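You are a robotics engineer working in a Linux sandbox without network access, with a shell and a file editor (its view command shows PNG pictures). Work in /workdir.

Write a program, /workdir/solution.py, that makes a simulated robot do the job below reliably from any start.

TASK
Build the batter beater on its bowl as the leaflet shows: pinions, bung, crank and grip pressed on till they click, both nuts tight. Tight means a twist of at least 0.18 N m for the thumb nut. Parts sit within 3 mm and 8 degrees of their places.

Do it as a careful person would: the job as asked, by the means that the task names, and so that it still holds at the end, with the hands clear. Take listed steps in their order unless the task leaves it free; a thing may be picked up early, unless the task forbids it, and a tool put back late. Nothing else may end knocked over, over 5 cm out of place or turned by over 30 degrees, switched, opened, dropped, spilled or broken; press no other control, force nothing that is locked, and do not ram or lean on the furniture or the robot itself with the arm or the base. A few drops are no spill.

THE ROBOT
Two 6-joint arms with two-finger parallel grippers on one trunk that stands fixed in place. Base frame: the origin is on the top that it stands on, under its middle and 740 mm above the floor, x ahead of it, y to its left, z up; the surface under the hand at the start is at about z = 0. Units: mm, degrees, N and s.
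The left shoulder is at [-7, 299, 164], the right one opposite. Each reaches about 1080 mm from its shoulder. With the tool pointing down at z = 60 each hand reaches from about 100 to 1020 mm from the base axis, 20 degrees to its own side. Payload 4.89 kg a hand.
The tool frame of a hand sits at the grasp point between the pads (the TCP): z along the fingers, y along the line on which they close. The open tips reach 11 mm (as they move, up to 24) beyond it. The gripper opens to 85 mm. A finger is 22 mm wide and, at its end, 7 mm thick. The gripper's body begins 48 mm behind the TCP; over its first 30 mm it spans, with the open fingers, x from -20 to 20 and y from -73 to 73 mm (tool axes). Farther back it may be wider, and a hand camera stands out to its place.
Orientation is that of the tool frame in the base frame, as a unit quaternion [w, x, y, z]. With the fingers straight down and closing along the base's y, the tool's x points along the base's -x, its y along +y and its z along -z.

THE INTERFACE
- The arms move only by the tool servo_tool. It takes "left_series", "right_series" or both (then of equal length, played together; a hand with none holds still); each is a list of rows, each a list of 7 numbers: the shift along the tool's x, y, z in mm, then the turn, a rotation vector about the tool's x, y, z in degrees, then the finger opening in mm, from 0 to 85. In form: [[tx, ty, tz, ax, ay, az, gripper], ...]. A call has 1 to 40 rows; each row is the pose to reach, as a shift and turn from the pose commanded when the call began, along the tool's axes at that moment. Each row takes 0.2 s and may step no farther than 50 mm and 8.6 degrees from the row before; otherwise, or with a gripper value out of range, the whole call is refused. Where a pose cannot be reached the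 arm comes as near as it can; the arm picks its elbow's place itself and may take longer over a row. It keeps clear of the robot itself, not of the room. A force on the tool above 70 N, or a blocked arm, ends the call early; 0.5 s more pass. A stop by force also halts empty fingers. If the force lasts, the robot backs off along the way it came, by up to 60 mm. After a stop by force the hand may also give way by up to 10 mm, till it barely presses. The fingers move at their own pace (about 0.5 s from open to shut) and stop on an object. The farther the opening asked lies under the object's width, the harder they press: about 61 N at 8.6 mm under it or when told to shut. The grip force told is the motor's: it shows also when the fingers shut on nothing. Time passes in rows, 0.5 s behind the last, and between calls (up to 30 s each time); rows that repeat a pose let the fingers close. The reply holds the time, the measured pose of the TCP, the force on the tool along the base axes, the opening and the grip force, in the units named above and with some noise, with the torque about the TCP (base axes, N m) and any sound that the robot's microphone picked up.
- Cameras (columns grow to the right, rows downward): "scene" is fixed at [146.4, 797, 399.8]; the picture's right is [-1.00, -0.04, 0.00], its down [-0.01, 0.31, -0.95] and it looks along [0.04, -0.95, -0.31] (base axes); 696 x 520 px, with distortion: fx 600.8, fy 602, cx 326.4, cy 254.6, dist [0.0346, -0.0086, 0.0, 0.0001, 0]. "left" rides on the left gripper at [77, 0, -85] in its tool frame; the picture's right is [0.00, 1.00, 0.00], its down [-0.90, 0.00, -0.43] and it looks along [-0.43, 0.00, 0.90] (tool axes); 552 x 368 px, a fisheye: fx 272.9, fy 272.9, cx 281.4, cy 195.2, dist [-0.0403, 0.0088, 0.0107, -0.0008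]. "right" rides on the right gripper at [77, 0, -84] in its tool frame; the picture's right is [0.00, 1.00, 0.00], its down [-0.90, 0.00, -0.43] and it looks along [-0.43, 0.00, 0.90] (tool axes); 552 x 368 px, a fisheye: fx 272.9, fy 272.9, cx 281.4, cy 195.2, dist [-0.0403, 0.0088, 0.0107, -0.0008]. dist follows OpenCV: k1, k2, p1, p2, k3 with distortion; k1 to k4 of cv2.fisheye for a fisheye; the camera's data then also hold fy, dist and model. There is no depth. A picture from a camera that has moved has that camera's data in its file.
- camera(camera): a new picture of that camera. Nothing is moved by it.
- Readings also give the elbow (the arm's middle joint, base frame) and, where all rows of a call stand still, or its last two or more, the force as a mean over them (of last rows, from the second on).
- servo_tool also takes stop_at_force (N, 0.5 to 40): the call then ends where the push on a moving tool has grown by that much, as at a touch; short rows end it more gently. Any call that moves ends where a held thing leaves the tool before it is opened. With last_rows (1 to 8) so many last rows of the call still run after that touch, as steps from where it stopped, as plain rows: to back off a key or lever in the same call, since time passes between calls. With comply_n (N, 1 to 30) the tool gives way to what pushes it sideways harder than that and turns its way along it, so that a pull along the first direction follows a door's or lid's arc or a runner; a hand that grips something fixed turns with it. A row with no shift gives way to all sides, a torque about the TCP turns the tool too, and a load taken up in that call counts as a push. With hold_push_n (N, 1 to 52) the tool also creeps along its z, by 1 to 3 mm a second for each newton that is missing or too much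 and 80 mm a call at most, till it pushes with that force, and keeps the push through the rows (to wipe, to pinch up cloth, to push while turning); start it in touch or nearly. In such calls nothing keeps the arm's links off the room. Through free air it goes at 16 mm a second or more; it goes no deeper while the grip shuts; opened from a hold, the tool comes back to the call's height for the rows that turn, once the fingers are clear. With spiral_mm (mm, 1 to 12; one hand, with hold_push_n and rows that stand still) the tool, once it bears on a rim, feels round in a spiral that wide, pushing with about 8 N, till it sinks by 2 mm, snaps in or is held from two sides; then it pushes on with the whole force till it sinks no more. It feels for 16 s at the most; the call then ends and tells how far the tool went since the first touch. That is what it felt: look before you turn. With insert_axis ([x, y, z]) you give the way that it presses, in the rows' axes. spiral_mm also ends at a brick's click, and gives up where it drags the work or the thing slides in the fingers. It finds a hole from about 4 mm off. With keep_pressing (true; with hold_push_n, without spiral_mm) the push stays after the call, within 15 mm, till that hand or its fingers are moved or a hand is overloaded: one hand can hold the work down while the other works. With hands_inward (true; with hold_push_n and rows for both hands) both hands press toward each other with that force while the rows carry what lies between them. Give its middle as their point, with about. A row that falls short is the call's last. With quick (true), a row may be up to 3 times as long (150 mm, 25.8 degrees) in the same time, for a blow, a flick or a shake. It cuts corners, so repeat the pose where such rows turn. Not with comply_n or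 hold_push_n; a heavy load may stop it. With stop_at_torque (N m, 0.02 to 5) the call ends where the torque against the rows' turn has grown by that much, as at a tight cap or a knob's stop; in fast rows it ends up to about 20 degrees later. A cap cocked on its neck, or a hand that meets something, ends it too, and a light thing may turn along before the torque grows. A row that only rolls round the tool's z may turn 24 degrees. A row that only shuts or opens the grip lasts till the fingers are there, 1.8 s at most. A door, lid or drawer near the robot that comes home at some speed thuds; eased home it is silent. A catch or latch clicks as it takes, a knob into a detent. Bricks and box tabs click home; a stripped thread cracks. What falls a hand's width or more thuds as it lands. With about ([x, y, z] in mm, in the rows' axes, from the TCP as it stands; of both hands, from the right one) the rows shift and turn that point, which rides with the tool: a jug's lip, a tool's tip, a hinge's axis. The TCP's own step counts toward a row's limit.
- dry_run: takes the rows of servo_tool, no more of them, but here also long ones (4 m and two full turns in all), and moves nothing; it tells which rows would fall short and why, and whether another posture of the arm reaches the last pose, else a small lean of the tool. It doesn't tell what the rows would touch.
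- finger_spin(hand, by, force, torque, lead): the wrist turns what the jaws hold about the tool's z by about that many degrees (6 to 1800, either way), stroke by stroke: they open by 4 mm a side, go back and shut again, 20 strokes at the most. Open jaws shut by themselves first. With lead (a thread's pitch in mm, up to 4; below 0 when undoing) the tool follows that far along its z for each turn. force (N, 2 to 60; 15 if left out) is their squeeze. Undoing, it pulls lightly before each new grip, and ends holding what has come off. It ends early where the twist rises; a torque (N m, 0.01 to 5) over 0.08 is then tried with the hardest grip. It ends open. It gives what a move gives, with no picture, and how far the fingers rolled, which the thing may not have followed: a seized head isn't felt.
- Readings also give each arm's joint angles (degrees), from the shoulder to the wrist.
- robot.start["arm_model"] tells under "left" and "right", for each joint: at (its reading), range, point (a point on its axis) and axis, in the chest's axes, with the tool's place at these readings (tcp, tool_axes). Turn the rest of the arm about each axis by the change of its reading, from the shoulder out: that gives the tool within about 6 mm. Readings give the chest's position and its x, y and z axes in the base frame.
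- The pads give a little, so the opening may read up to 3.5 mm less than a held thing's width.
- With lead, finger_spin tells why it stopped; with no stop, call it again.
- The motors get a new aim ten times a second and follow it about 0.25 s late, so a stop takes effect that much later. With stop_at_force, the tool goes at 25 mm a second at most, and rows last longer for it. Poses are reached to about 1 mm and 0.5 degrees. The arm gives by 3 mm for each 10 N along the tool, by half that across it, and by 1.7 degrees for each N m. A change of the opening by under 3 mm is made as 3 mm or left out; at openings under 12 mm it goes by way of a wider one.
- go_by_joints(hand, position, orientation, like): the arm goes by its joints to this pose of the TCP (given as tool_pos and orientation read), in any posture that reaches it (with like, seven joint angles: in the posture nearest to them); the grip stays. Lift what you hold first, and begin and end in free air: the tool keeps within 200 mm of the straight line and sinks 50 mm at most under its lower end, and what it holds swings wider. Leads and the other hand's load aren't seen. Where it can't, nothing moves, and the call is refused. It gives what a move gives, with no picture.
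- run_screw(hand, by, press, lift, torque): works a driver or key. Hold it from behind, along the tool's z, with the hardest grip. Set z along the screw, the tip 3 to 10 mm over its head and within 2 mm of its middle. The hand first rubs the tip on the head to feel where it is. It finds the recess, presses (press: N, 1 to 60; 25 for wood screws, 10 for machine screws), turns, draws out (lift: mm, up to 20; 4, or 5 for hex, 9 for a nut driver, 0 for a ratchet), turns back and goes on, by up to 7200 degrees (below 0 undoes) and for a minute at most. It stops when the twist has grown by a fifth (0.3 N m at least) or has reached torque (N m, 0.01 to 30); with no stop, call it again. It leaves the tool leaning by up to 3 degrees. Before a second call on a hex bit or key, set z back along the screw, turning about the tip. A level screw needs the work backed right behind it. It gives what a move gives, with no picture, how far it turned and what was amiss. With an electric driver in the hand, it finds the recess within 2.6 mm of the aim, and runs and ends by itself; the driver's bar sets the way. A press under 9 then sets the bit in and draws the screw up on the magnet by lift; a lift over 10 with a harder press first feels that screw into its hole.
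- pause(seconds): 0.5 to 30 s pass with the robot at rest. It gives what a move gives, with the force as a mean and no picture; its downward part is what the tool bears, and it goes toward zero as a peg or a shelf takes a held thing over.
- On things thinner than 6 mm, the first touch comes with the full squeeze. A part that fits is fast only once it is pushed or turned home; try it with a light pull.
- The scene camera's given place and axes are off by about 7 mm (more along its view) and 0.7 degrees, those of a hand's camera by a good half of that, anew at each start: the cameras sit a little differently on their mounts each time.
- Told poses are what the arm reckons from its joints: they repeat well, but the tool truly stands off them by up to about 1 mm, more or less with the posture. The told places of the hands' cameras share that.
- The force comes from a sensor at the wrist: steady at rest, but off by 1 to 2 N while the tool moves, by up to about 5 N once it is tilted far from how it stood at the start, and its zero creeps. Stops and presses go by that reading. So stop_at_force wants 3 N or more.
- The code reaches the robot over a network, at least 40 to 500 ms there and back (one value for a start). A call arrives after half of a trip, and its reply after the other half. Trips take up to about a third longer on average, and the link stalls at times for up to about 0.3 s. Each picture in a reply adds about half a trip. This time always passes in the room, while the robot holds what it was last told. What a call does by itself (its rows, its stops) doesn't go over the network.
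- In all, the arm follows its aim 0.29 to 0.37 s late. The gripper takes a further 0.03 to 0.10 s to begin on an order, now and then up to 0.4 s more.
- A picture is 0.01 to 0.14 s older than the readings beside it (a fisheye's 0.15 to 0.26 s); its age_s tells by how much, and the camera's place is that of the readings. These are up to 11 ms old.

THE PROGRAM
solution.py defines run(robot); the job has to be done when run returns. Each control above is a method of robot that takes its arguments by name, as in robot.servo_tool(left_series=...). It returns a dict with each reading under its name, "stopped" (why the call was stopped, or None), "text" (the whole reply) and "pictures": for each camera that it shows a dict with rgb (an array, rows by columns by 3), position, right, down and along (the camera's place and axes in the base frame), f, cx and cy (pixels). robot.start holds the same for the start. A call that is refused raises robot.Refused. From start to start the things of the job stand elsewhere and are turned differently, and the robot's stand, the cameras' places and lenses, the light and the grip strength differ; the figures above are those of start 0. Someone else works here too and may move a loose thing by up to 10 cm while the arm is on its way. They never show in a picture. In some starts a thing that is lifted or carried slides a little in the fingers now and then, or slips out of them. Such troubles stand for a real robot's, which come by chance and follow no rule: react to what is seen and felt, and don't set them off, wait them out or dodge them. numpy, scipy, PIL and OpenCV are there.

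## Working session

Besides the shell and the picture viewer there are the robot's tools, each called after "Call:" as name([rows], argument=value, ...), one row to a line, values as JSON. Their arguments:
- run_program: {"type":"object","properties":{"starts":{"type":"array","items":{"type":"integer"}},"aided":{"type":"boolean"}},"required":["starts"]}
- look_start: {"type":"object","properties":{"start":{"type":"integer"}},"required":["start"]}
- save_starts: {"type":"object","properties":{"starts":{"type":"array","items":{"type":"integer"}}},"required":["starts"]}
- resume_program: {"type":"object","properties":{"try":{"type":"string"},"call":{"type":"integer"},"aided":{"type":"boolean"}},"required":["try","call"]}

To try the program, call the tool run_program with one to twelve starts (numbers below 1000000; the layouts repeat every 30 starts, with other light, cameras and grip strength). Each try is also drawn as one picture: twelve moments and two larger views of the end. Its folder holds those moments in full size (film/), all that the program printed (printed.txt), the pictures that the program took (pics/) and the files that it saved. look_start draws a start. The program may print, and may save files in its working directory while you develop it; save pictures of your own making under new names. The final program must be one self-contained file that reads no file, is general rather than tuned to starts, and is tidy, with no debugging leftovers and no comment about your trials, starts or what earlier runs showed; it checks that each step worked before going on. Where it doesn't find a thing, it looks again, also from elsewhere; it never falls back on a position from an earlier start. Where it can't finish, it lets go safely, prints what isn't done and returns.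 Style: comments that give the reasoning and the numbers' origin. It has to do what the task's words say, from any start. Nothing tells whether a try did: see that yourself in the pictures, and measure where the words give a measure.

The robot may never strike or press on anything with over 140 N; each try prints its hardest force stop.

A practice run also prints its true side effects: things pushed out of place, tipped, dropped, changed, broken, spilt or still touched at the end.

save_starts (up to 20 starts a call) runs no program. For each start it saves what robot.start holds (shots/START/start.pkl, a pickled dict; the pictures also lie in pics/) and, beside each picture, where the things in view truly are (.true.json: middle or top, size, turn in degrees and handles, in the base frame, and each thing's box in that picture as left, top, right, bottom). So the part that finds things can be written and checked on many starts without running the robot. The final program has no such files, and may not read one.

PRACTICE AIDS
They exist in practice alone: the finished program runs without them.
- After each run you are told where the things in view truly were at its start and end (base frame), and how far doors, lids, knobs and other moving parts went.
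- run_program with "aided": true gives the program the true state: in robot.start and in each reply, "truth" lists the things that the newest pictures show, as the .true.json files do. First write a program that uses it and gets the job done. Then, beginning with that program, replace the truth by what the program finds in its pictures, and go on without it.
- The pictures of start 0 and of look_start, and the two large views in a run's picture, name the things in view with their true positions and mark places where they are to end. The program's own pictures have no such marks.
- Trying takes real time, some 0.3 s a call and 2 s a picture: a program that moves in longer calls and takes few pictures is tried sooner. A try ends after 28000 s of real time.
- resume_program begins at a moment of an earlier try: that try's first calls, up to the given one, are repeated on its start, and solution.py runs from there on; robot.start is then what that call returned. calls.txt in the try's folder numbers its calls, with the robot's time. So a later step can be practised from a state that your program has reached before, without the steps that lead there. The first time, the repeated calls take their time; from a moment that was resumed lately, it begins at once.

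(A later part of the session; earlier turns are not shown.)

```bash
cd /workdir && ls sol; cat sol/head.py sol/motion.py sol/shapes.py
```

```text
head.py
motion.py
shapes.py
task.py
vision.py
"""Build the batter beater on its bowl, in the leaflet's order."""
import contextlib
import itertools
import math
from dataclasses import dataclass, field, replace

import cv2
import numpy as np
from scipy import fft
from scipy.spatial.transform import Rotation


class Trouble(Exception):
    """A step could not be done."""


# ---------------------------------------------------------------- geometry

def rigid(x=0.0, y=0.0, z=0.0, yaw=0.0):
    """4 x 4 pose of an upright thing."""
    c, s = math.cos(math.radians(yaw)), math.sin(math.radians(yaw))
    return np.array([[c, -s, 0, x], [s, c, 0, y], [0, 0, 1, z], [0, 0, 0, 1.0]])


def twist(six):
    """4 x 4 pose from a shift (mm) and a rotation vector (degrees)."""
    pose = np.eye(4)
    pose[:3, :3] = cv2.Rodrigues(np.radians(np.asarray(six[3:], float)))[0]
    pose[:3, 3] = six[:3]
    return pose


def untwist(pose):
    return np.r_[pose[:3, 3], np.degrees(cv2.Rodrigues(pose[:3, :3])[0].ravel())]


def tipped(tilt):
    """4 x 4 pose of a thing that is tipped about its y axis."""
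    return twist([0, 0, 0, 0, tilt, 0])


def apply(pose, points):
    return np.asarray(points, float) @ pose[:3, :3].T + pose[:3, 3]


def yaw_of(pose):
    return math.degrees(math.atan2(pose[1, 0], pose[0, 0]))


def tilt_of(pose):
    """The reverse of tipped, in whole degrees from -179 to 180."""
    return -round(wrap(round(math.degrees(math.atan2(pose[2, 0], pose[2, 2])))))


def wrap(angle, period=360.0):
    """The angle brought to within half a period of zero."""
    return (angle + period / 2) % period - period / 2


def heading(yaw):
    return np.array([math.cos(math.radians(yaw)), math.sin(math.radians(yaw))])


def sunflower(index, spacing):
    """Points that cover a disc evenly from its middle outward; no place is farther from one than 1.2 spacings."""
    return spacing * math.sqrt(index) * heading(137.5 * index)


def apart(a, b):
    """Level distance between two poses."""
    return float(np.hypot(*(a[:2, 3] - b[:2, 3])))


# ---------------------------------------------------------------- the arms

FINGERS_DOWN = np.diag([-1.0, 1.0, -1.0])
ROUNDING = np.array([0.8, 0.8, 0.8, 0.4, 0.4, 0.4])
GIVE = 0.39  # mm that the command runs ahead of the tool for each N of push along it


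def tool_frame(pose):
    """4 x 4 frame of [x, y, z, yaw, pitch, roll]; at zero angles the fingers point down, the camera is to -x."""
    frame = np.eye(4)
    frame[:3, :3] = Rotation.from_euler('ZYX', [pose[3], -pose[4], pose[5]], degrees=True).as_matrix() @ FINGERS_DOWN
    frame[:3, 3] = pose[:3]
    return frame


def tool_pose(frame, near_yaw):
    """The reverse of tool_frame, with the yaw counted on from near_yaw."""
    yaw, pitch, roll = Rotation.from_matrix(frame[:3, :3] @ FINGERS_DOWN).as_euler('ZYX', degrees=True)
    return np.array([*frame[:3, 3], near_yaw + wrap(yaw - near_yaw), -pitch, roll])


class Arm:
    """Moves one hand through poses given in the base frame.

    servo_tool's rows count from the commanded pose, which is never told. `aim` stands in for it: it is reckoned on
    from the rows, and drawn toward the readings.
    """

    def __init__(self, robot, hand, yaw=0.0):
        self.robot, self.hand = robot, hand
        self.sounds = []
        self.opening = 85.0
        self.read(robot.start, yaw)
        self.aim = self.pose.copy()

    def read(self, reply, near_yaw):
        w, x, y, z = reply[self.hand + '_orientation']
        self.frame = np.eye(4)
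        self.frame[:3, :3] = Rotation.from_quat([x, y, z, w]).as_matrix()
        self.frame[:3, 3] = reply[self.hand + '_tool_pos']
        self.pose = tool_pose(self.frame, near_yaw)
        self.gap, self.squeeze = reply[self.hand + '_finger_gap'], reply[self.hand + '_gripper_force']
        self.force = np.array(reply[self.hand + '_force'])
        self.moment = np.array(reply[self.hand + '_moment'])
        self.stopped = reply['stopped']
        self.short = any('out of reach' in key for key in reply)
        self.leant = any('leant on' in key for key in reply)
        if 'heard' in reply:
            self.sounds.append(reply['heard'])

    def path(self, way, step, turn):
        """Poses, each with its opening, at most step mm and turn degrees apart. A short waypoint keeps the remaining
        values; a bare number is a new opening, made while the hand stands still."""
        poses, a = [], np.r_[self.aim, self.opening]
        for point in way:
            b = np.r_[a[:6], point] if np.isscalar(point) else np.r_[point, a[len(point):]]
            count = max(1, math.ceil(np.linalg.norm(b[:3] - a[:3]) / step), math.ceil(np.linalg.norm(b[3:6] - a[3:6]) / turn))
            poses += [a + (b - a) * (i + 1) / count for i in range(count)]
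            a = b
        return poses

    def rows(self, poses):
        back = np.linalg.inv(tool_frame(self.aim))
        steps = [back @ tool_frame(pose) for pose in poses]
        return {self.hand + '_series': [
            [*s[:3, 3].tolist(), *Rotation.from_matrix(s[:3, :3]).as_rotvec(degrees=True).tolist(), float(np.clip(pose[6], 0, 85))]
            for s, pose in zip(steps, poses)]}

    def reaches(self, *way):
        """Whether the arm can go this way. Only the rows' ends are tried, so the last 110 mm down are cut fine."""
        *way, goal = way
        descent = [np.add(goal, [0, 0, over, 0, 0, 0]) for over in range(110, -1, -10)]
        return self.robot.dry_run(**self.rows(self.path(way + descent, 80, 30)[-40:]))['text'].startswith('every row')

    def move(self, *way, opening=None, step=40.0, turn=8.0, rest=0, **options):
        """Go through the waypoints, then rest for so many rows. True if nothing stopped the hand."""
        self.opening = self.opening if opening is None else opening
        poses = self.path(way or [self.aim], step, turn)
        poses += [poses[-1]] * rest
        while poses:
            # One call holds 40 rows, and its rotation vectors have to stay under half a turn.
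            count = min(40, next((i for i, pose in enumerate(poses) if abs(pose[3] - self.aim[3]) > 170), 40))
            now, poses = poses[:count], poses[count:]
            reply = self.robot.servo_tool(**self.rows(now), **options)
            self.opening = now[-1][6]
            self.read(reply, (self.aim[3] + now[-1][3]) / 2)
            self.track(now[-1][:6], options)
            if self.stopped or self.short or self.leant:
                return False
        return True

    def push(self):
        """The force with which the tool presses down; a reading is off by up to 3 N, or 6 N if the tool leans far."""
        return self.force[2] if self.force[2] > (3 if abs(self.pose[4]) < 20 else 7) else 0.0

    def track(self, goal, options):
        """Bring the stand-in for the commanded pose up to date after a call."""
        push = self.push()
        # The arm stops at whole millimetres and half degrees, so an error up to that says little about the command.
        # It is heeded in part after long moves, where it averages out, and not at all in fine ones.
        error, far = self.pose - goal, np.linalg.norm(goal[:3] - self.aim[:3]) > 30
        self.aim = self.pose - np.clip(error, -ROUNDING, ROUNDING) * (0.7 if far else 1)
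        if push or 'hold_push_n' in options:
            self.aim[[0, 1, 4, 5]] = goal[[0, 1, 4, 5]]  # a pressing arm bends sideways and springs back
        if push or self.stopped or 'hold_push_n' in options:
            self.aim[2] = self.pose[2] - GIVE * push

    def to_height(self, z, **options):
        return self.move([*self.aim[:2], z], **options)


# ---------------------------------------------------------------- shapes of the parts

def circle(x, y, r):
    a = np.linspace(0, 2 * np.pi, int(np.clip(4 * r, 16, 120)), endpoint=False)
    return np.stack([x + r * np.cos(a), y + r * np.sin(a)], 1), np.stack([-np.sin(a), np.cos(a)], 1)


def strokes(pairs, spacing=1.5):
    """Points and directions along straight lines, given by their ends."""
    points, directions = [], []
    for a, b in np.asarray(pairs, float):
        length = np.linalg.norm(b - a)
        count = max(1, round(length / spacing))
        points += [a + (b - a) * (i + 0.5) / count for i in range(count)]
        directions += [(b - a) / length] * count
    return np.array(points), np.array(directions)


def teeth(count, first, root, tip, root_width, tip_width):
    """Outline of a gear whose teeth taper straight from root to tip; one points at the angle `first`."""
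    corners = np.array([[root, -root_width / 2], [tip, -tip_width / 2], [tip, tip_width / 2], [root, root_width / 2]])
    ring = np.vstack([corners @ rigid(yaw=first + 360 * i / count)[:2, :2].T for i in range(count)])
    return strokes(list(zip(ring, np.roll(ring, -1, 0))))


def cage(first):
    """A whisk's six wires, the first of them at this angle round the z axis."""
    profile = [(5.5, 66), (13.7, 53), (20.3, 43), (22.5, 34), (20.4, 26), (12.3, 19.3), (4, 18.2)]  # radius, height
    wires = [[(*(r * heading(angle)), z) for r, z in profile] for angle in range(first, 360, 60)]
    return strokes([pair for wire in wires for pair in zip(wire, wire[1:])], 4)


WIRE = 0.8  # radius of the whisks' wires


@dataclass(eq=False)
class Shape:
    """A rigid thing in its own frame: upright drums and bores (x, y, radius, bottom, top), and other level edges."""
    name: str
    drums: list
    bores: list = field(default_factory=list)
    lines: list = field(default_factory=list)  # ((points, directions), height)
    cores: list = field(default_factory=list)  # drums that fill the other outlines: they hide, but show no edge
    period: float = 0.0  # degrees after which it looks the same again; 0 if it is round
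    faces: tuple = ()  # heights of the level edges by which it is searched for; its top, if none are given
    colour: tuple = ((-180, 180), (0, 1), (0, 1))  # ranges of hue (degrees), saturation and brightness
    least: float = 0.5  # likeness from which it counts as seen
    falls: tuple = ()  # how else it can lie, as tilts about its y axis
    wires: tuple = (np.zeros((0, 3)),) * 2  # points and directions along wires
    lying: dict = field(default_factory=dict)  # for such a tilt, a fuller shape, if more of it is known then

    def __post_init__(self):
        rims = [(circle(x, y, r), z) for x, y, r, *ends in self.drums + self.bores for z in ends] + self.lines
        self.points = np.vstack([np.c_[p, np.full(len(p), z)] for (p, _), z in rims])
        self.directions = np.vstack([np.c_[d, np.zeros(len(d))] for (_, d), _ in rims])
        self.solids = np.array(self.drums + self.cores, float)
        self.bottom, self.top = self.solids[:, 3].min(), max(self.solids[:, 4].max(), self.points[:, 2].max())
        self.radius = float(np.hypot(self.points[:, 0], self.points[:, 1]).max())
        self.faces = self.faces or (self.top,)

    def lowest(self, pose):
        return apply(pose, [*self.points, *self.wires[0], (0, 0, self.bottom)])[:, 2].min()

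    def stance(self, tilt):
        """Its pose on the ground at z = 0, tipped by so much."""
        return rigid(z=-self.lowest(tipped(tilt))) @ tipped(tilt)

    def middle(self, pose):
        return apply(pose, (self.points.min(0) + self.points.max(0)) / 2)

    def edges(self, eye):
        """Points and directions of the edges that show from `eye`, with the flanks of the drums."""
        middles, along = self.wires
        aside = np.cross(along, eye - middles)
        aside *= WIRE / np.linalg.norm(aside, axis=1, keepdims=True)
        points, directions = [self.points, middles + aside, middles - aside], [self.directions, along, along]
        for x, y, r, low, high in self.drums:
            away = math.hypot(eye[0] - x, eye[1] - y)
            heights = np.arange(low + 1.5, high - 1, 2.0)
            if away > 2 * r and len(heights):
                toward, aside = math.atan2(eye[1] - y, eye[0] - x), math.acos(r / away)
                for a in (toward - aside, toward + aside):
                    points.append(np.c_[np.tile([x + r * math.cos(a), y + r * math.sin(a)], (len(heights), 1)), heights])
                    directions.append(np.tile([0, 0, 1.0], (len(heights), 1)))
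        points, directions = np.vstack(points), np.vstack(directions)
        shown = ~self.hides(points, eye, -0.15)
        return points[shown], directions[shown]

    def hides(self, points, eye, margin):
        """Which of the points lie behind this shape, grown by margin, for the eye (all in its frame)."""
        start, axes = points[:, :2] @ [1, 1j], self.solids[:, :2] @ [1, 1j]
        level, rise = complex(*eye[:2]) - start + 1e-9, eye[2] - points[:, 2] + 1e-9
        along = (axes - start[:, None]) / level[:, None]  # real part: where on its way to the eye a ray passes an axis
        ray, solid = np.nonzero(np.abs(along.imag) < (self.solids[:, 2] + margin) / np.abs(level)[:, None])
        _, _, radius, low, high = self.solids[solid].T
        first, last = np.sort(np.clip((np.stack([low + 0.02, high - 0.02]) - points[ray, 2]) / rise[ray], 0, 1), 0)
        passes = along[ray, solid]
        hit = (last > first) & (np.abs((np.clip(passes.real, first, last) - passes) * level[ray]) < radius + margin)
        ray, low, high = ray[hit], low[hit], high[hit]
        ends, blocked = start[ray] + np.stack([first[hit], last[hit]]) * level[ray], np.ones(len(ray), bool)
        for x, y, r, bottom, top in self.bores:
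            blocked &= (high <= bottom) | (low >= top) | (np.abs(ends - complex(x, y)).max(0) >= r - margin)
        return np.bincount(ray[blocked], minlength=len(points)) > 0


def round_part(name, steps, bore=None, **more):
    """A turned part from its (radius, bottom, top) steps."""
    bores = [(0, 0, bore, min(s[1] for s in steps), max(s[2] for s in steps))] if bore else []
    return Shape(name, [(0, 0, *step) for step in steps], bores, **more)


def joined(base, parts):
    """One shape from base and the (shape, pose) parts on it. Teeth only hide, since a gear may have turned."""
    drums, bores, lines, cores = list(base.drums), list(base.bores), list(base.lines), list(base.cores)
    for shape, pose in parts:
        for own, new in ((shape.drums, drums), (shape.bores, bores), (shape.cores, cores)):
            new += [(*apply(pose, [x, y, 0])[:2], r, low + pose[2, 3], high + pose[2, 3]) for x, y, r, low, high in own]
        if shape in (GEAR, PINION):
            cores.append((*pose[:2, 3], np.abs(shape.points[:, :2]).max(), pose[2, 3], pose[2, 3] + shape.faces[0]))
        else:
            turn = pose[:2, :2].T
            lines += [((points @ turn + pose[:2, 3], directions @ turn), z + pose[2, 3]) for (points, directions), z in shape.lines]
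    return replace(base, drums=drums, bores=bores, lines=lines, cores=cores)


# Wide enough for a colour cast, the hand's shadow and some glare; they only tell apart parts of like outline.
TEAL, YELLOW = ((140, 215), (0.15, 1), (0, 1)), ((32, 70), (0.3, 1), (0, 1))
RED, ORANGE, BROWN = ((-30, 12), (0.2, 1), (0, 1)), ((12, 34), (0.45, 1), (0, 1)), ((12, 36), (0.25, 1), (0, 1))
METAL, BLACK = ((-180, 180), (0, 0.4), (0.2, 1)), ((-180, 180), (0, 0.45), (0, 0.65))
SOCKETS, STUDS, FILLER, CRANK_PIN = [(0, 34), (0, -34)], [(46, 0), (-46, 0)], (-40, -33), (0, -48.3)
BOARD = 10.0  # top of the two boards that the kit lies on
HALF_CIRCLES = [(p[k], d[k]) for x in (46, -46) for p, d in [circle(x, 0, 13)] for k in [np.abs(p[:, 0]) > 46]]

# Sizes in mm, measured on the parts. Each frame is turned as the leaflet's view from above shows the part; its
# origin is under the part's axis, but the deck's is on its top face.
BOWL = Shape('bowl', [(x, y, 7.5, 6, 20) for x, y in SOCKETS], [(x, y, 3.3, 6, 20) for x, y in SOCKETS],
             lines=[(circle(0, 0, 70.5), 88), (circle(0, 0, 67.6), 88)], cores=[(0, 0, 1, 0, 6)], period=180, faces=(88,))
WHISK = round_part('whisk', [(6.4, 66, 80), (3.9, 80, 97.5), (2.9, 97.5, 107.8)], lines=[(circle(0, 0, 4.3), 19)],
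                   cores=[(0, 0, 2.5, 0, 18)], faces=(19, 66, 80, 97.5, 107.8), colour=BLACK, least=0.4,
                   falls=(105, 107))
# A fallen whisk rests on two of its wires or on one, so it is known where they all are; its foot shows, too.
WHISK.lying = {tilt: replace(WHISK, drums=WHISK.drums + [(0, 0, 2.9, 0, 16.5)], wires=cage(first)) for tilt, first in ((105, 30), (107, 0))}
# In the deck's frame, and only its top face, since its flanks mirror.
WHISK_TIP = Shape('whisk tip', [], lines=[(circle(0, 0, 2.6), 18.8)], cores=[(0, 0, 2.6, 17.8, 18.8)])
DECK = Shape('deck', [(0, 0, 73, -5.3, 0), (0, 0, 6, 0, 21)] + [(x, y, 3, 0, 43) for x, y in STUDS],
             lines=[(circle(x, y, 8), 0) for x, y in SOCKETS] + [(circle(*FILLER, 9), 0)],
             cores=[(0, 0, 1, -13.3, -5.3)], period=360, faces=(0,), colour=TEAL)
BUSH = round_part('bush', [(7, 0, 5.7), (9.8, 5.7, 14.1)], 4.8, colour=YELLOW, falls=(90, 180))
BUNG = round_part('bung', [(8.3, 0, 7.6), (12, 7.6, 16.5)], lines=[(circle(0, 0, 10.45), 18.3)], cores=[(0, 0, 10.45, 16.5, 18.3)],
                  colour=ORANGE, falls=(90, 180))
WASHER = round_part('washer', [(10.8, 0, 9.2)], 6.7, colour=METAL, falls=(90,))
GEAR = Shape('drive gear', [(0, 0, 10, 10, 16.5), (0, 0, 6, 16.5, 43), (0, 0, 4.75, 43, 56)],
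             lines=[(teeth(18, 90, 18.8, 24, 4.2, 1.6), 10)], cores=[(0, 0, 21, 0, 10)], period=20, faces=(10,),
             colour=METAL, least=0.33, falls=(113,))
PINION = Shape('pinion', [], [(0, 0, 3.25, 0, 10.2)], lines=[(teeth(10, 0, 9.25, 13.6, 2.1, 1), 10.2)],
               cores=[(0, 0, 11, 0, 10.2)], period=36, colour=YELLOW, least=0.3)
POST = round_part('post', [(7.9, 0, 27.3)], 3.6, colour=BLACK, falls=(90,))
BRIDGE = Shape('bridge', [], [(x, y, 3.3, 0, 9) for x, y in STUDS] + [(0, 0, 6.2, 0, 9)],
               lines=[(line, z) for z in (0, 9) for line in HALF_CIRCLES + [strokes([[(-46, y), (46, y)] for y in (13, -13)])]],
               cores=[(x, 0, 13, 0, 9) for x in np.linspace(-46, 46, 24)], period=180, colour=TEAL)
NUT = round_part('thumb nut', [(8, 0, 5), (12.65, 5, 14)], 3.3, colour=RED, falls=(90, 180))
CRANK = Shape('crank', [(0, 0, 9.8, 0, 14), (*CRANK_PIN, 9, 0, 9), (*CRANK_PIN, 2.8, 9, 23.8)], [(0, 0, 4.8, 0, 14)],
              lines=[(strokes([[(x, -9), (x, -41)] for x in (6.75, -6.75)]), z) for z in (2, 9)],
              cores=[(0, y, 6.75, 2, 9) for y in np.linspace(-14, -42, 10)], period=360, faces=(9, 14), colour=BLACK,
              falls=(90, -90))
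GRIP = Shape('grip', [(0, 0, 9.7, 0, 15.4)], lines=[(circle(0, 0, r), z) for r, z in ((11.6, 29), (7, 33.3))],
             cores=[(0, 0, *step) for step in ((9.5, 15.4, 19), (10.2, 19, 23), (11.2, 23, 29), (7, 29, 33.3))],
             faces=(0, 29), colour=BROWN, least=0.4, falls=(86,))
```

```bash
cd /workdir && cat sol/vision.py
```

```text
# ---------------------------------------------------------------- seeing

FINGER_TIP = 24.0  # how far the tips reach beyond the TCP when they are no more than 25 mm apart


def faint(colours):
    """Slope (levels per pixel) under which an edge counts for little: that of the boards' grain, 4 % of the light."""
    return 0.04 * (colours.mean(-1) + 30)


def tip_reach(gap):
    """The tips draw back on an arc as they open, to 11 mm at 85 mm."""
    return float(np.interp(gap, [25, 38, 45, 60, 85], [FINGER_TIP, 22.2, 21.2, 18.5, 11]))


class View:
    """A picture of a hand's fisheye camera. `mount` is shared by all its pictures: true pose = told pose @ mount."""

    def __init__(self, picture, mount, tool, gap):
        self.picture, self.mount, self.tool, self.gap = picture, mount, tool, gap
        self.rgb = cv2.GaussianBlur(picture['rgb'].astype(np.float32), (0, 0), 0.6)
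        u, _, v = np.linalg.svd(np.stack([picture[axis] for axis in ('right', 'down', 'along')], 1))
        self.told = np.eye(4)
        self.told[:3, :3], self.told[:3, 3] = u @ v, picture['position']

    @property
    def frame(self):
        return self.told @ self.mount

    def project(self, points, frame=None):
        frame = self.frame if frame is None else frame
        x, y, z = np.moveaxis((points - frame[:3, 3]) @ frame[:3, :3], -1, 0)
        off_axis = np.hypot(x, y)
        angle = np.arctan2(off_axis, z)
        scale = angle * np.polyval([*self.picture['dist'][::-1], 1], angle ** 2) / np.maximum(off_axis, 1e-9)
        return np.stack([self.picture['cx'] + self.picture['f'] * x * scale, self.picture['cy'] + self.picture['fy'] * y * scale], -1)

    def sample(self, pixels):
        """Colours at an array of rows by columns by (u, v)."""
        return cv2.remap(self.rgb, pixels.astype(np.float32), None, cv2.INTER_CUBIC, borderMode=cv2.BORDER_REPLICATE)

    def shows(self, points):
        """Which points are inside the picture's bright circle and not behind the gripper."""
        u, v = np.moveaxis(self.project(points), -1, 0)
        rows, columns = self.rgb.shape[:2]
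        shown = (u > 4) & (u < columns - 5) & (v > 4) & (v < rows - 5)
        shown &= np.hypot(u - self.picture['cx'], v - self.picture['cy']) < 0.97 * self.picture['f']
        back = np.linalg.inv(self.tool)
        eye, local = apply(back, self.frame[:3, 3]), apply(back, points)
        for x in (11.5, 0, -11.5):  # front, middle and back of the 22 mm wide fingers
            at = eye + (local - eye) * np.clip((eye[0] - x) / np.maximum(eye[0] - local[..., :1], 1e-6), 0, 1)
            behind_tip = tip_reach(self.gap) + 1 - at[..., 2]
            outward = np.abs(at[..., 1]) - self.gap / 2
            thick = np.interp(behind_tip, [0, 20, 21, 37, 38], [9, 9, 16, 16, 70])  # finger, knuckle, linkage
            shown &= ~((at[..., 0] < 11.6) & (behind_tip > 0) & (((outward > -1) & (outward < thick)) | (at[..., 2] < -40)))
        return shown

    def edges(self, shape, pose, others=()):
        """The shape's edges in this picture: points in its frame, their pixels and unit normals there."""
        eye = self.frame[:3, 3]
        local, directions = shape.edges(apply(np.linalg.inv(pose), eye))
        points = apply(pose, local)
        shown = self.shows(points)
        for other, place in others:
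            back = np.linalg.inv(place)
            shown &= ~other.hides(apply(back, points), apply(back, eye), 0.5)
        pixels = self.project(points[shown])
        along = self.project(apply(pose, local[shown] + directions[shown])) - pixels
        along /= np.linalg.norm(along, axis=1, keepdims=True) + 1e-9
        return local[shown], pixels, along[:, ::-1] * [1, -1]

    def nearest_edges(self, pixels, normals, reach):
        """How far along each normal the best colour edge within reach (pixels) lies, and a weight for it."""
        steps = np.arange(-reach - 1, reach + 1.01, 0.5)
        line = pixels[:, None] + steps[:, None] * normals[:, None]
        aside = (normals[:, ::-1] * [1, -1])[:, None]
        profile = sum(self.sample(line + k * aside) for k in (-0.8, 0, 0.8)) / 3
        slope, steps = np.linalg.norm(profile[:, 2:] - profile[:, :-2], axis=2), steps[1:-1]
        before, middle, after = slope[:, :-2], slope[:, 1:-1], slope[:, 2:]
        merit = ((middle >= before) & (middle >= after)) * np.sqrt(middle) * np.exp(-(steps[1:-1] / reach) ** 2)
        best = np.arange(len(pixels)), merit.argmax(1)
        between = 0.5 * (before[best] - after[best]) / np.minimum(before[best] - 2 * middle[best] + after[best], -1e-6)
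        weight = (merit[best] > 0) * middle[best] ** 2 / (middle[best] ** 2 + (1.5 * faint(profile.mean(1))) ** 2)
        return steps[1:-1][best[1]] + 0.5 * np.clip(between, -1, 1), weight

    def agreement(self, pixels, normals):
        """Per edge point: near 1 where the picture has an edge that runs the same way, about 0 by chance."""
        aside = normals[:, ::-1] * [1, -1]
        a, b, c, d = np.moveaxis(self.sample(pixels[:, None] + 0.5 * np.stack([normals, -normals, aside, -aside], 1)), 1, 0)
        across, along = ((a - b) ** 2).sum(1), ((c - d) ** 2).sum(1)
        return (across - along) / (across + along + faint((a + b) / 2) ** 2)


def likeness(shape, pose, views, others=()):
    """Mean agreement of the shape's edges with the pictures; a handful of points alone can't make it high."""
    total, count = 0.0, 10
    for view in views:
        _, pixels, normals = view.edges(shape, pose, others)
        if len(pixels):
            total, count = total + view.agreement(pixels, normals).sum(), count + len(pixels)
    return total / count


def least_likeness(shape, pose, views, others=()):
    """The likeness of those edges that run the way in which it is least. A board's side matches only one way."""
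    ways = np.array([heading(angle) for angle in range(0, 180, 15)])
    total, count = 0.0, 10
    for view in views:
        _, pixels, normals = view.edges(shape, pose, others)
        if len(pixels):
            weights = (normals @ ways.T) ** 4
            total, count = total + view.agreement(pixels, normals) @ weights, count + weights.sum(0)
    return np.min(total / count)


def fit(shape, pose, views, slack, reach=2.5, others=(), about=None, mount_slack=(0,) * 6):
    """The pose at which the shape's edges lie best on those in the pictures.

    slack is the error to expect in the given pose (mm along the axes of the frame `about`, by default its own, then
    degrees about them; 0 holds a value), reach the error in pixels. With mount_slack, the error to expect in the
    camera's told place, its mount is fitted too, and changed in place.
    """
    about = pose if about is None else about
    within = np.linalg.inv(about) @ pose
    prior = np.array([*slack, *mount_slack], float)
    free = np.flatnonzero(prior)
    values = np.r_[np.zeros(6), untwist(views[0].mount)]
    for window in [w for w in (12, 8, 5, 3.5) if w <= reach] + [min(reach, 2.5), 1.5, 1.5, 1.0]:
        found = []
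        for view in views:
            local, pixels, normals = view.edges(shape, about @ twist(values[:6]) @ within, others)
            if len(pixels):
                offsets, weights = view.nearest_edges(pixels, normals, window)
                found.append((view, local, pixels + offsets[:, None] * normals, normals, weights))
        if not found:
            break

        def misses(v):
            place, mount = about @ twist(v[:6]) @ within, twist(v[6:])
            return np.concatenate([((view.project(apply(place, local), view.told @ mount) - seen) * normals).sum(1)
                                   for view, local, seen, normals, _ in found])

        miss = misses(values)
        slopes = np.stack([(misses(values + 0.01 * np.eye(12)[i]) - miss) / 0.01 for i in free], 1)
        strength, step = np.concatenate([item[4] for item in found]), np.zeros(len(free))
        for _ in range(5):
            # Cauchy weights shut out edges of other things; a pixel's error is taken as 0.5, as neighbours err alike.
            weight = strength / (1 + ((miss + slopes @ step) / (0.3 * window)) ** 2) / 0.5 ** 2
            step = -np.linalg.solve(slopes.T @ (weight[:, None] * slopes) + np.diag(prior[free] ** -2),
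                                    slopes.T @ (weight * miss) + values[free] / prior[free] ** 2)
        values[free] += step
        if any(mount_slack):
            views[0].mount[:] = twist(values[6:])
    return about @ twist(values[:6]) @ within


def level_edges(views, z, xs, ys):
    """The edges of the level plane at z as complex numbers of twice their angle, so that dark on light and light
    on dark add up. Only what truly lies at this height falls on the same place in pictures from different sides."""
    plane = np.stack([*np.meshgrid(xs, ys), np.full((len(ys), len(xs)), z)], -1)
    total, count = 0, 0
    for view in views:
        flat, shown = view.sample(view.project(plane)), view.shows(plane)
        dy, dx = np.gradient(flat, axis=(0, 1))
        xx, yy, xy = (dx * dx).sum(2), (dy * dy).sum(2), (dx * dy).sum(2)
        total, count = total + shown * (xx - yy + 2j * xy) / (xx + yy + faint(flat) ** 2), count + shown
    return (total / np.maximum(count, 1)).astype(np.complex64)


def turns(shape):
    """Yaws through the shape's period, so close that its farthest point moves by 3 mm (172 = 3 mm x 180 / pi)."""
    return np.linspace(0, shape.period, max(1, round(shape.period * shape.radius / 172)), endpoint=False)


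def stencil(cells, directions, size):
    """Spectrum of a pattern of edges, whose places and directions are complex numbers."""
    pattern = np.zeros(size, np.complex64)
    np.add.at(pattern, (np.rint(cells.imag).astype(int), np.rint(cells.real).astype(int)), (1j * directions) ** 2)
    return fft.fft2(pattern).conj()


def best_matches(spectrum_at, yaws, area, pad, count):
    """(match, x, y, yaw) at the peaks within the area (x0, x1, y0, y1). spectrum_at(xs, ys, size) gives a function
    of the yaw, which gives the spectrum of the match on that grid."""
    xs, ys = (np.arange(math.floor(low) - pad, high + pad) for low, high in (area[:2], area[2:]))
    size = [fft.next_fast_len(len(v)) for v in (ys, xs)]
    spectrum, best, best_yaw = spectrum_at(xs, ys, size), np.full(size, -np.inf), np.zeros(size)
    for yaw in yaws:
        match = fft.ifft2(spectrum(yaw)).real
        best_yaw[match > best] = yaw
        best = np.maximum(best, match)
    best, peaks = best[pad:len(ys) - pad, pad:len(xs) - pad].copy(), []
    for _ in range(count):
        row, column = np.unravel_index(best.argmax(), best.shape)
        if best[row, column] > 0:
            peaks.append((best[row, column], xs[pad + column], ys[pad + row], best_yaw[pad + row, pad + column]))
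        cv2.circle(best, (int(column), int(row)), 3, 0.0, -1)
    return peaks


def candidates(shape, views, z, area, count):
    """Upright poses at height z where the edges of the shape's faces match best."""
    points, directions = shape.points[:, :2] @ [1, 1j], shape.directions[:, :2] @ [1, 1j]

    def spectrum_at(xs, ys, size):
        faces = [(shape.points[:, 2] == face, fft.fft2(level_edges(views, z + face, xs, ys), size)) for face in shape.faces]
        return lambda yaw: sum(seen * stencil(points[on] * turn, directions[on] * turn, size)
                               for on, seen in faces for turn in [complex(*heading(yaw))])

    return [rigid(x, y, z, yaw) for _, x, y, yaw in best_matches(spectrum_at, turns(shape), area, math.ceil(shape.radius) + 2, count)]


def cast(eye, points, z):
    """Where the points fall on the level plane at z, seen from the eye; as complex numbers."""
    return (eye + (points - eye) * (z - eye[2]) / (points[:, 2:] - eye[2]))[:, :2] @ [1, 1j]


def fallen_candidates(shape, view, stance, area, count):
    """Where the shape's outline in this stance, turned any way, matches best. The outline changes with the side that
    it is seen from, so the area is searched in tiles of 60 mm."""
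    middle = apply(stance, shape.points).mean(0)
    stance, eye, peaks = rigid(*-middle[:2]) @ stance, view.frame[:3, 3], []
    span = np.linalg.norm(apply(stance, shape.points) - [0, 0, middle[2]], axis=1).max()
    yaws = np.linspace(0, 360, 1 if tilt_of(stance) == 180 else max(18, round(1.5 * span)), endpoint=False)
    for x, y in itertools.product(np.arange(area[0] + 30, area[1] + 29, 60), np.arange(area[2] + 30, area[3] + 29, 60)):
        def outline(yaw, size):
            pose = rigid(x, y, 0, yaw) @ stance
            local, directions = shape.edges(apply(np.linalg.inv(pose), eye))
            cells, ahead = (cast(eye, apply(pose, points), middle[2]) for points in (local, local + directions))
            return stencil(cells - complex(x, y), ahead - cells, size) / (np.abs(ahead - cells) ** 2).sum()

        def spectrum_at(xs, ys, size):
            seen = fft.fft2(level_edges([view], middle[2], xs, ys), size)
            return lambda yaw: seen * outline(yaw, size)

        peaks += best_matches(spectrum_at, yaws, around(rigid(x, y), 30), math.ceil(1.5 * span) + 2, 3)
    return [rigid(x, y, 0, yaw) @ stance for _, x, y, yaw in sorted(peaks, reverse=True)[:count]]


def has_colour(shape, pose, views):
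    """Whether the shape's broad faces have its colour in one of the pictures (in another they may glare)."""
    broad = shape.solids[shape.solids[:, 2] > 0.7 * shape.solids[:, 2].max()]
    points = apply(pose, [(x + 0.75 * r * c, y + 0.75 * r * s, top) for x, y, r, _, top in broad
                          for c, s in map(heading, range(0, 360, 30))])
    (hue_low, hue_high), *others = shape.colour
    for view in views:
        colours = view.sample(view.project(points)[None])[0][view.shows(points)]
        if len(colours):
            hue, *rest = cv2.cvtColor(np.clip(np.median(colours, 0)[None, None] / 255, 0, 1), cv2.COLOR_RGB2HSV)[0, 0]
            if (hue - hue_low) % 360 <= hue_high - hue_low and all(low <= v <= high for v, (low, high) in zip(rest, others)):
                return True
    return False


def distinct(shape, views, poses, others, least):
    """(likeness, pose) of those poses that are like enough and of the right colour, the best first and each place once."""
    found = sorted(((likeness(shape, pose, views, others), pose) for pose in poses), key=lambda item: -item[0])
    found = [(score, pose) for score, pose in found if score > least and has_colour(shape, pose, views)]
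    return [(score, pose) for i, (score, pose) in enumerate(found) if all(overlap(shape, pose, shape, p) < 0 for _, p in found[:i])]


def find(shape, views, heights, area, others=(), count=8, least=None):
    """Wherever the shape is seen upright with its bottom at one of the heights."""
    poses = []
    for z in heights:
        for pose in candidates(shape, views, z - shape.bottom, area, count):
            if shape.period and shape.radius > 70:  # a rim alone doesn't tell the turn
                pose = max((pose @ rigid(yaw=yaw) for yaw in turns(shape)), key=lambda p: likeness(shape, p, views, others))
            poses.append(fit(shape, pose, views, (1.5, 1.5, 0, 0, 0, 3 * bool(shape.period)), 3.5, others))
    return distinct(shape, views, poses, others, least or shape.least)


def fit_fallen(shape, pose, views, reach=3.5, others=()):
    return fit(shape, pose, views, (2, 2, 0, 0, 0, 6), reach, others, about=rigid(*shape.middle(pose)))


def fit_propped(shape, pose, views, others=()):
    """A fallen whisk is so long that one end often lies on a board and the other beside it, at a slope of its own."""
    tip = pose @ rigid(z=shape.top)
    poses = [fit(shape, tip @ tipped(more) @ rigid(z=-shape.top), views, (2, 2, 3, 0, 2, 5), 3.5, others, tip @ tipped(-tilt_of(pose)))
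             for more in (-8, -4, 0, 4, 8)]
    return max(poses, key=lambda p: likeness(shape, p, views, others))


def find_fallen(shape, views, heights, area, others=(), count=10):
    """Wherever the shape is seen on its side or its head, on one of the heights."""
    found = []
    for tilt in shape.falls:
        model = shape.lying.get(tilt, shape)
        poses = [fit_fallen(model, pose, views, 3.5, others) for z, view in itertools.product(heights, views)
                 for pose in fallen_candidates(model, view, rigid(z=z) @ shape.stance(tilt), area, count)]
        if shape is WHISK:
            poses = [fit_propped(model, pose, views, others) for _, pose in distinct(model, views, poses, others, 0.18)[:4]]
        # Rims that are seen edge on show poorly, so the likeness is lower than that of a standing part.
        found += distinct(model, views, [pose for pose in poses if least_likeness(model, pose, views, others) > 0.15], others, 0.3)
    return sorted(found, key=lambda item: -item[0])


def overlap(shape, pose, other, place):
    """Above zero if the middles of two parts are too near for both to be there."""
    return 15 - np.linalg.norm((shape.middle(pose) - other.middle(place))[:2])


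def around(pose, reach):
    x, y = pose[:2, 3]
    return x - reach, x + reach, y - reach, y + reach
```

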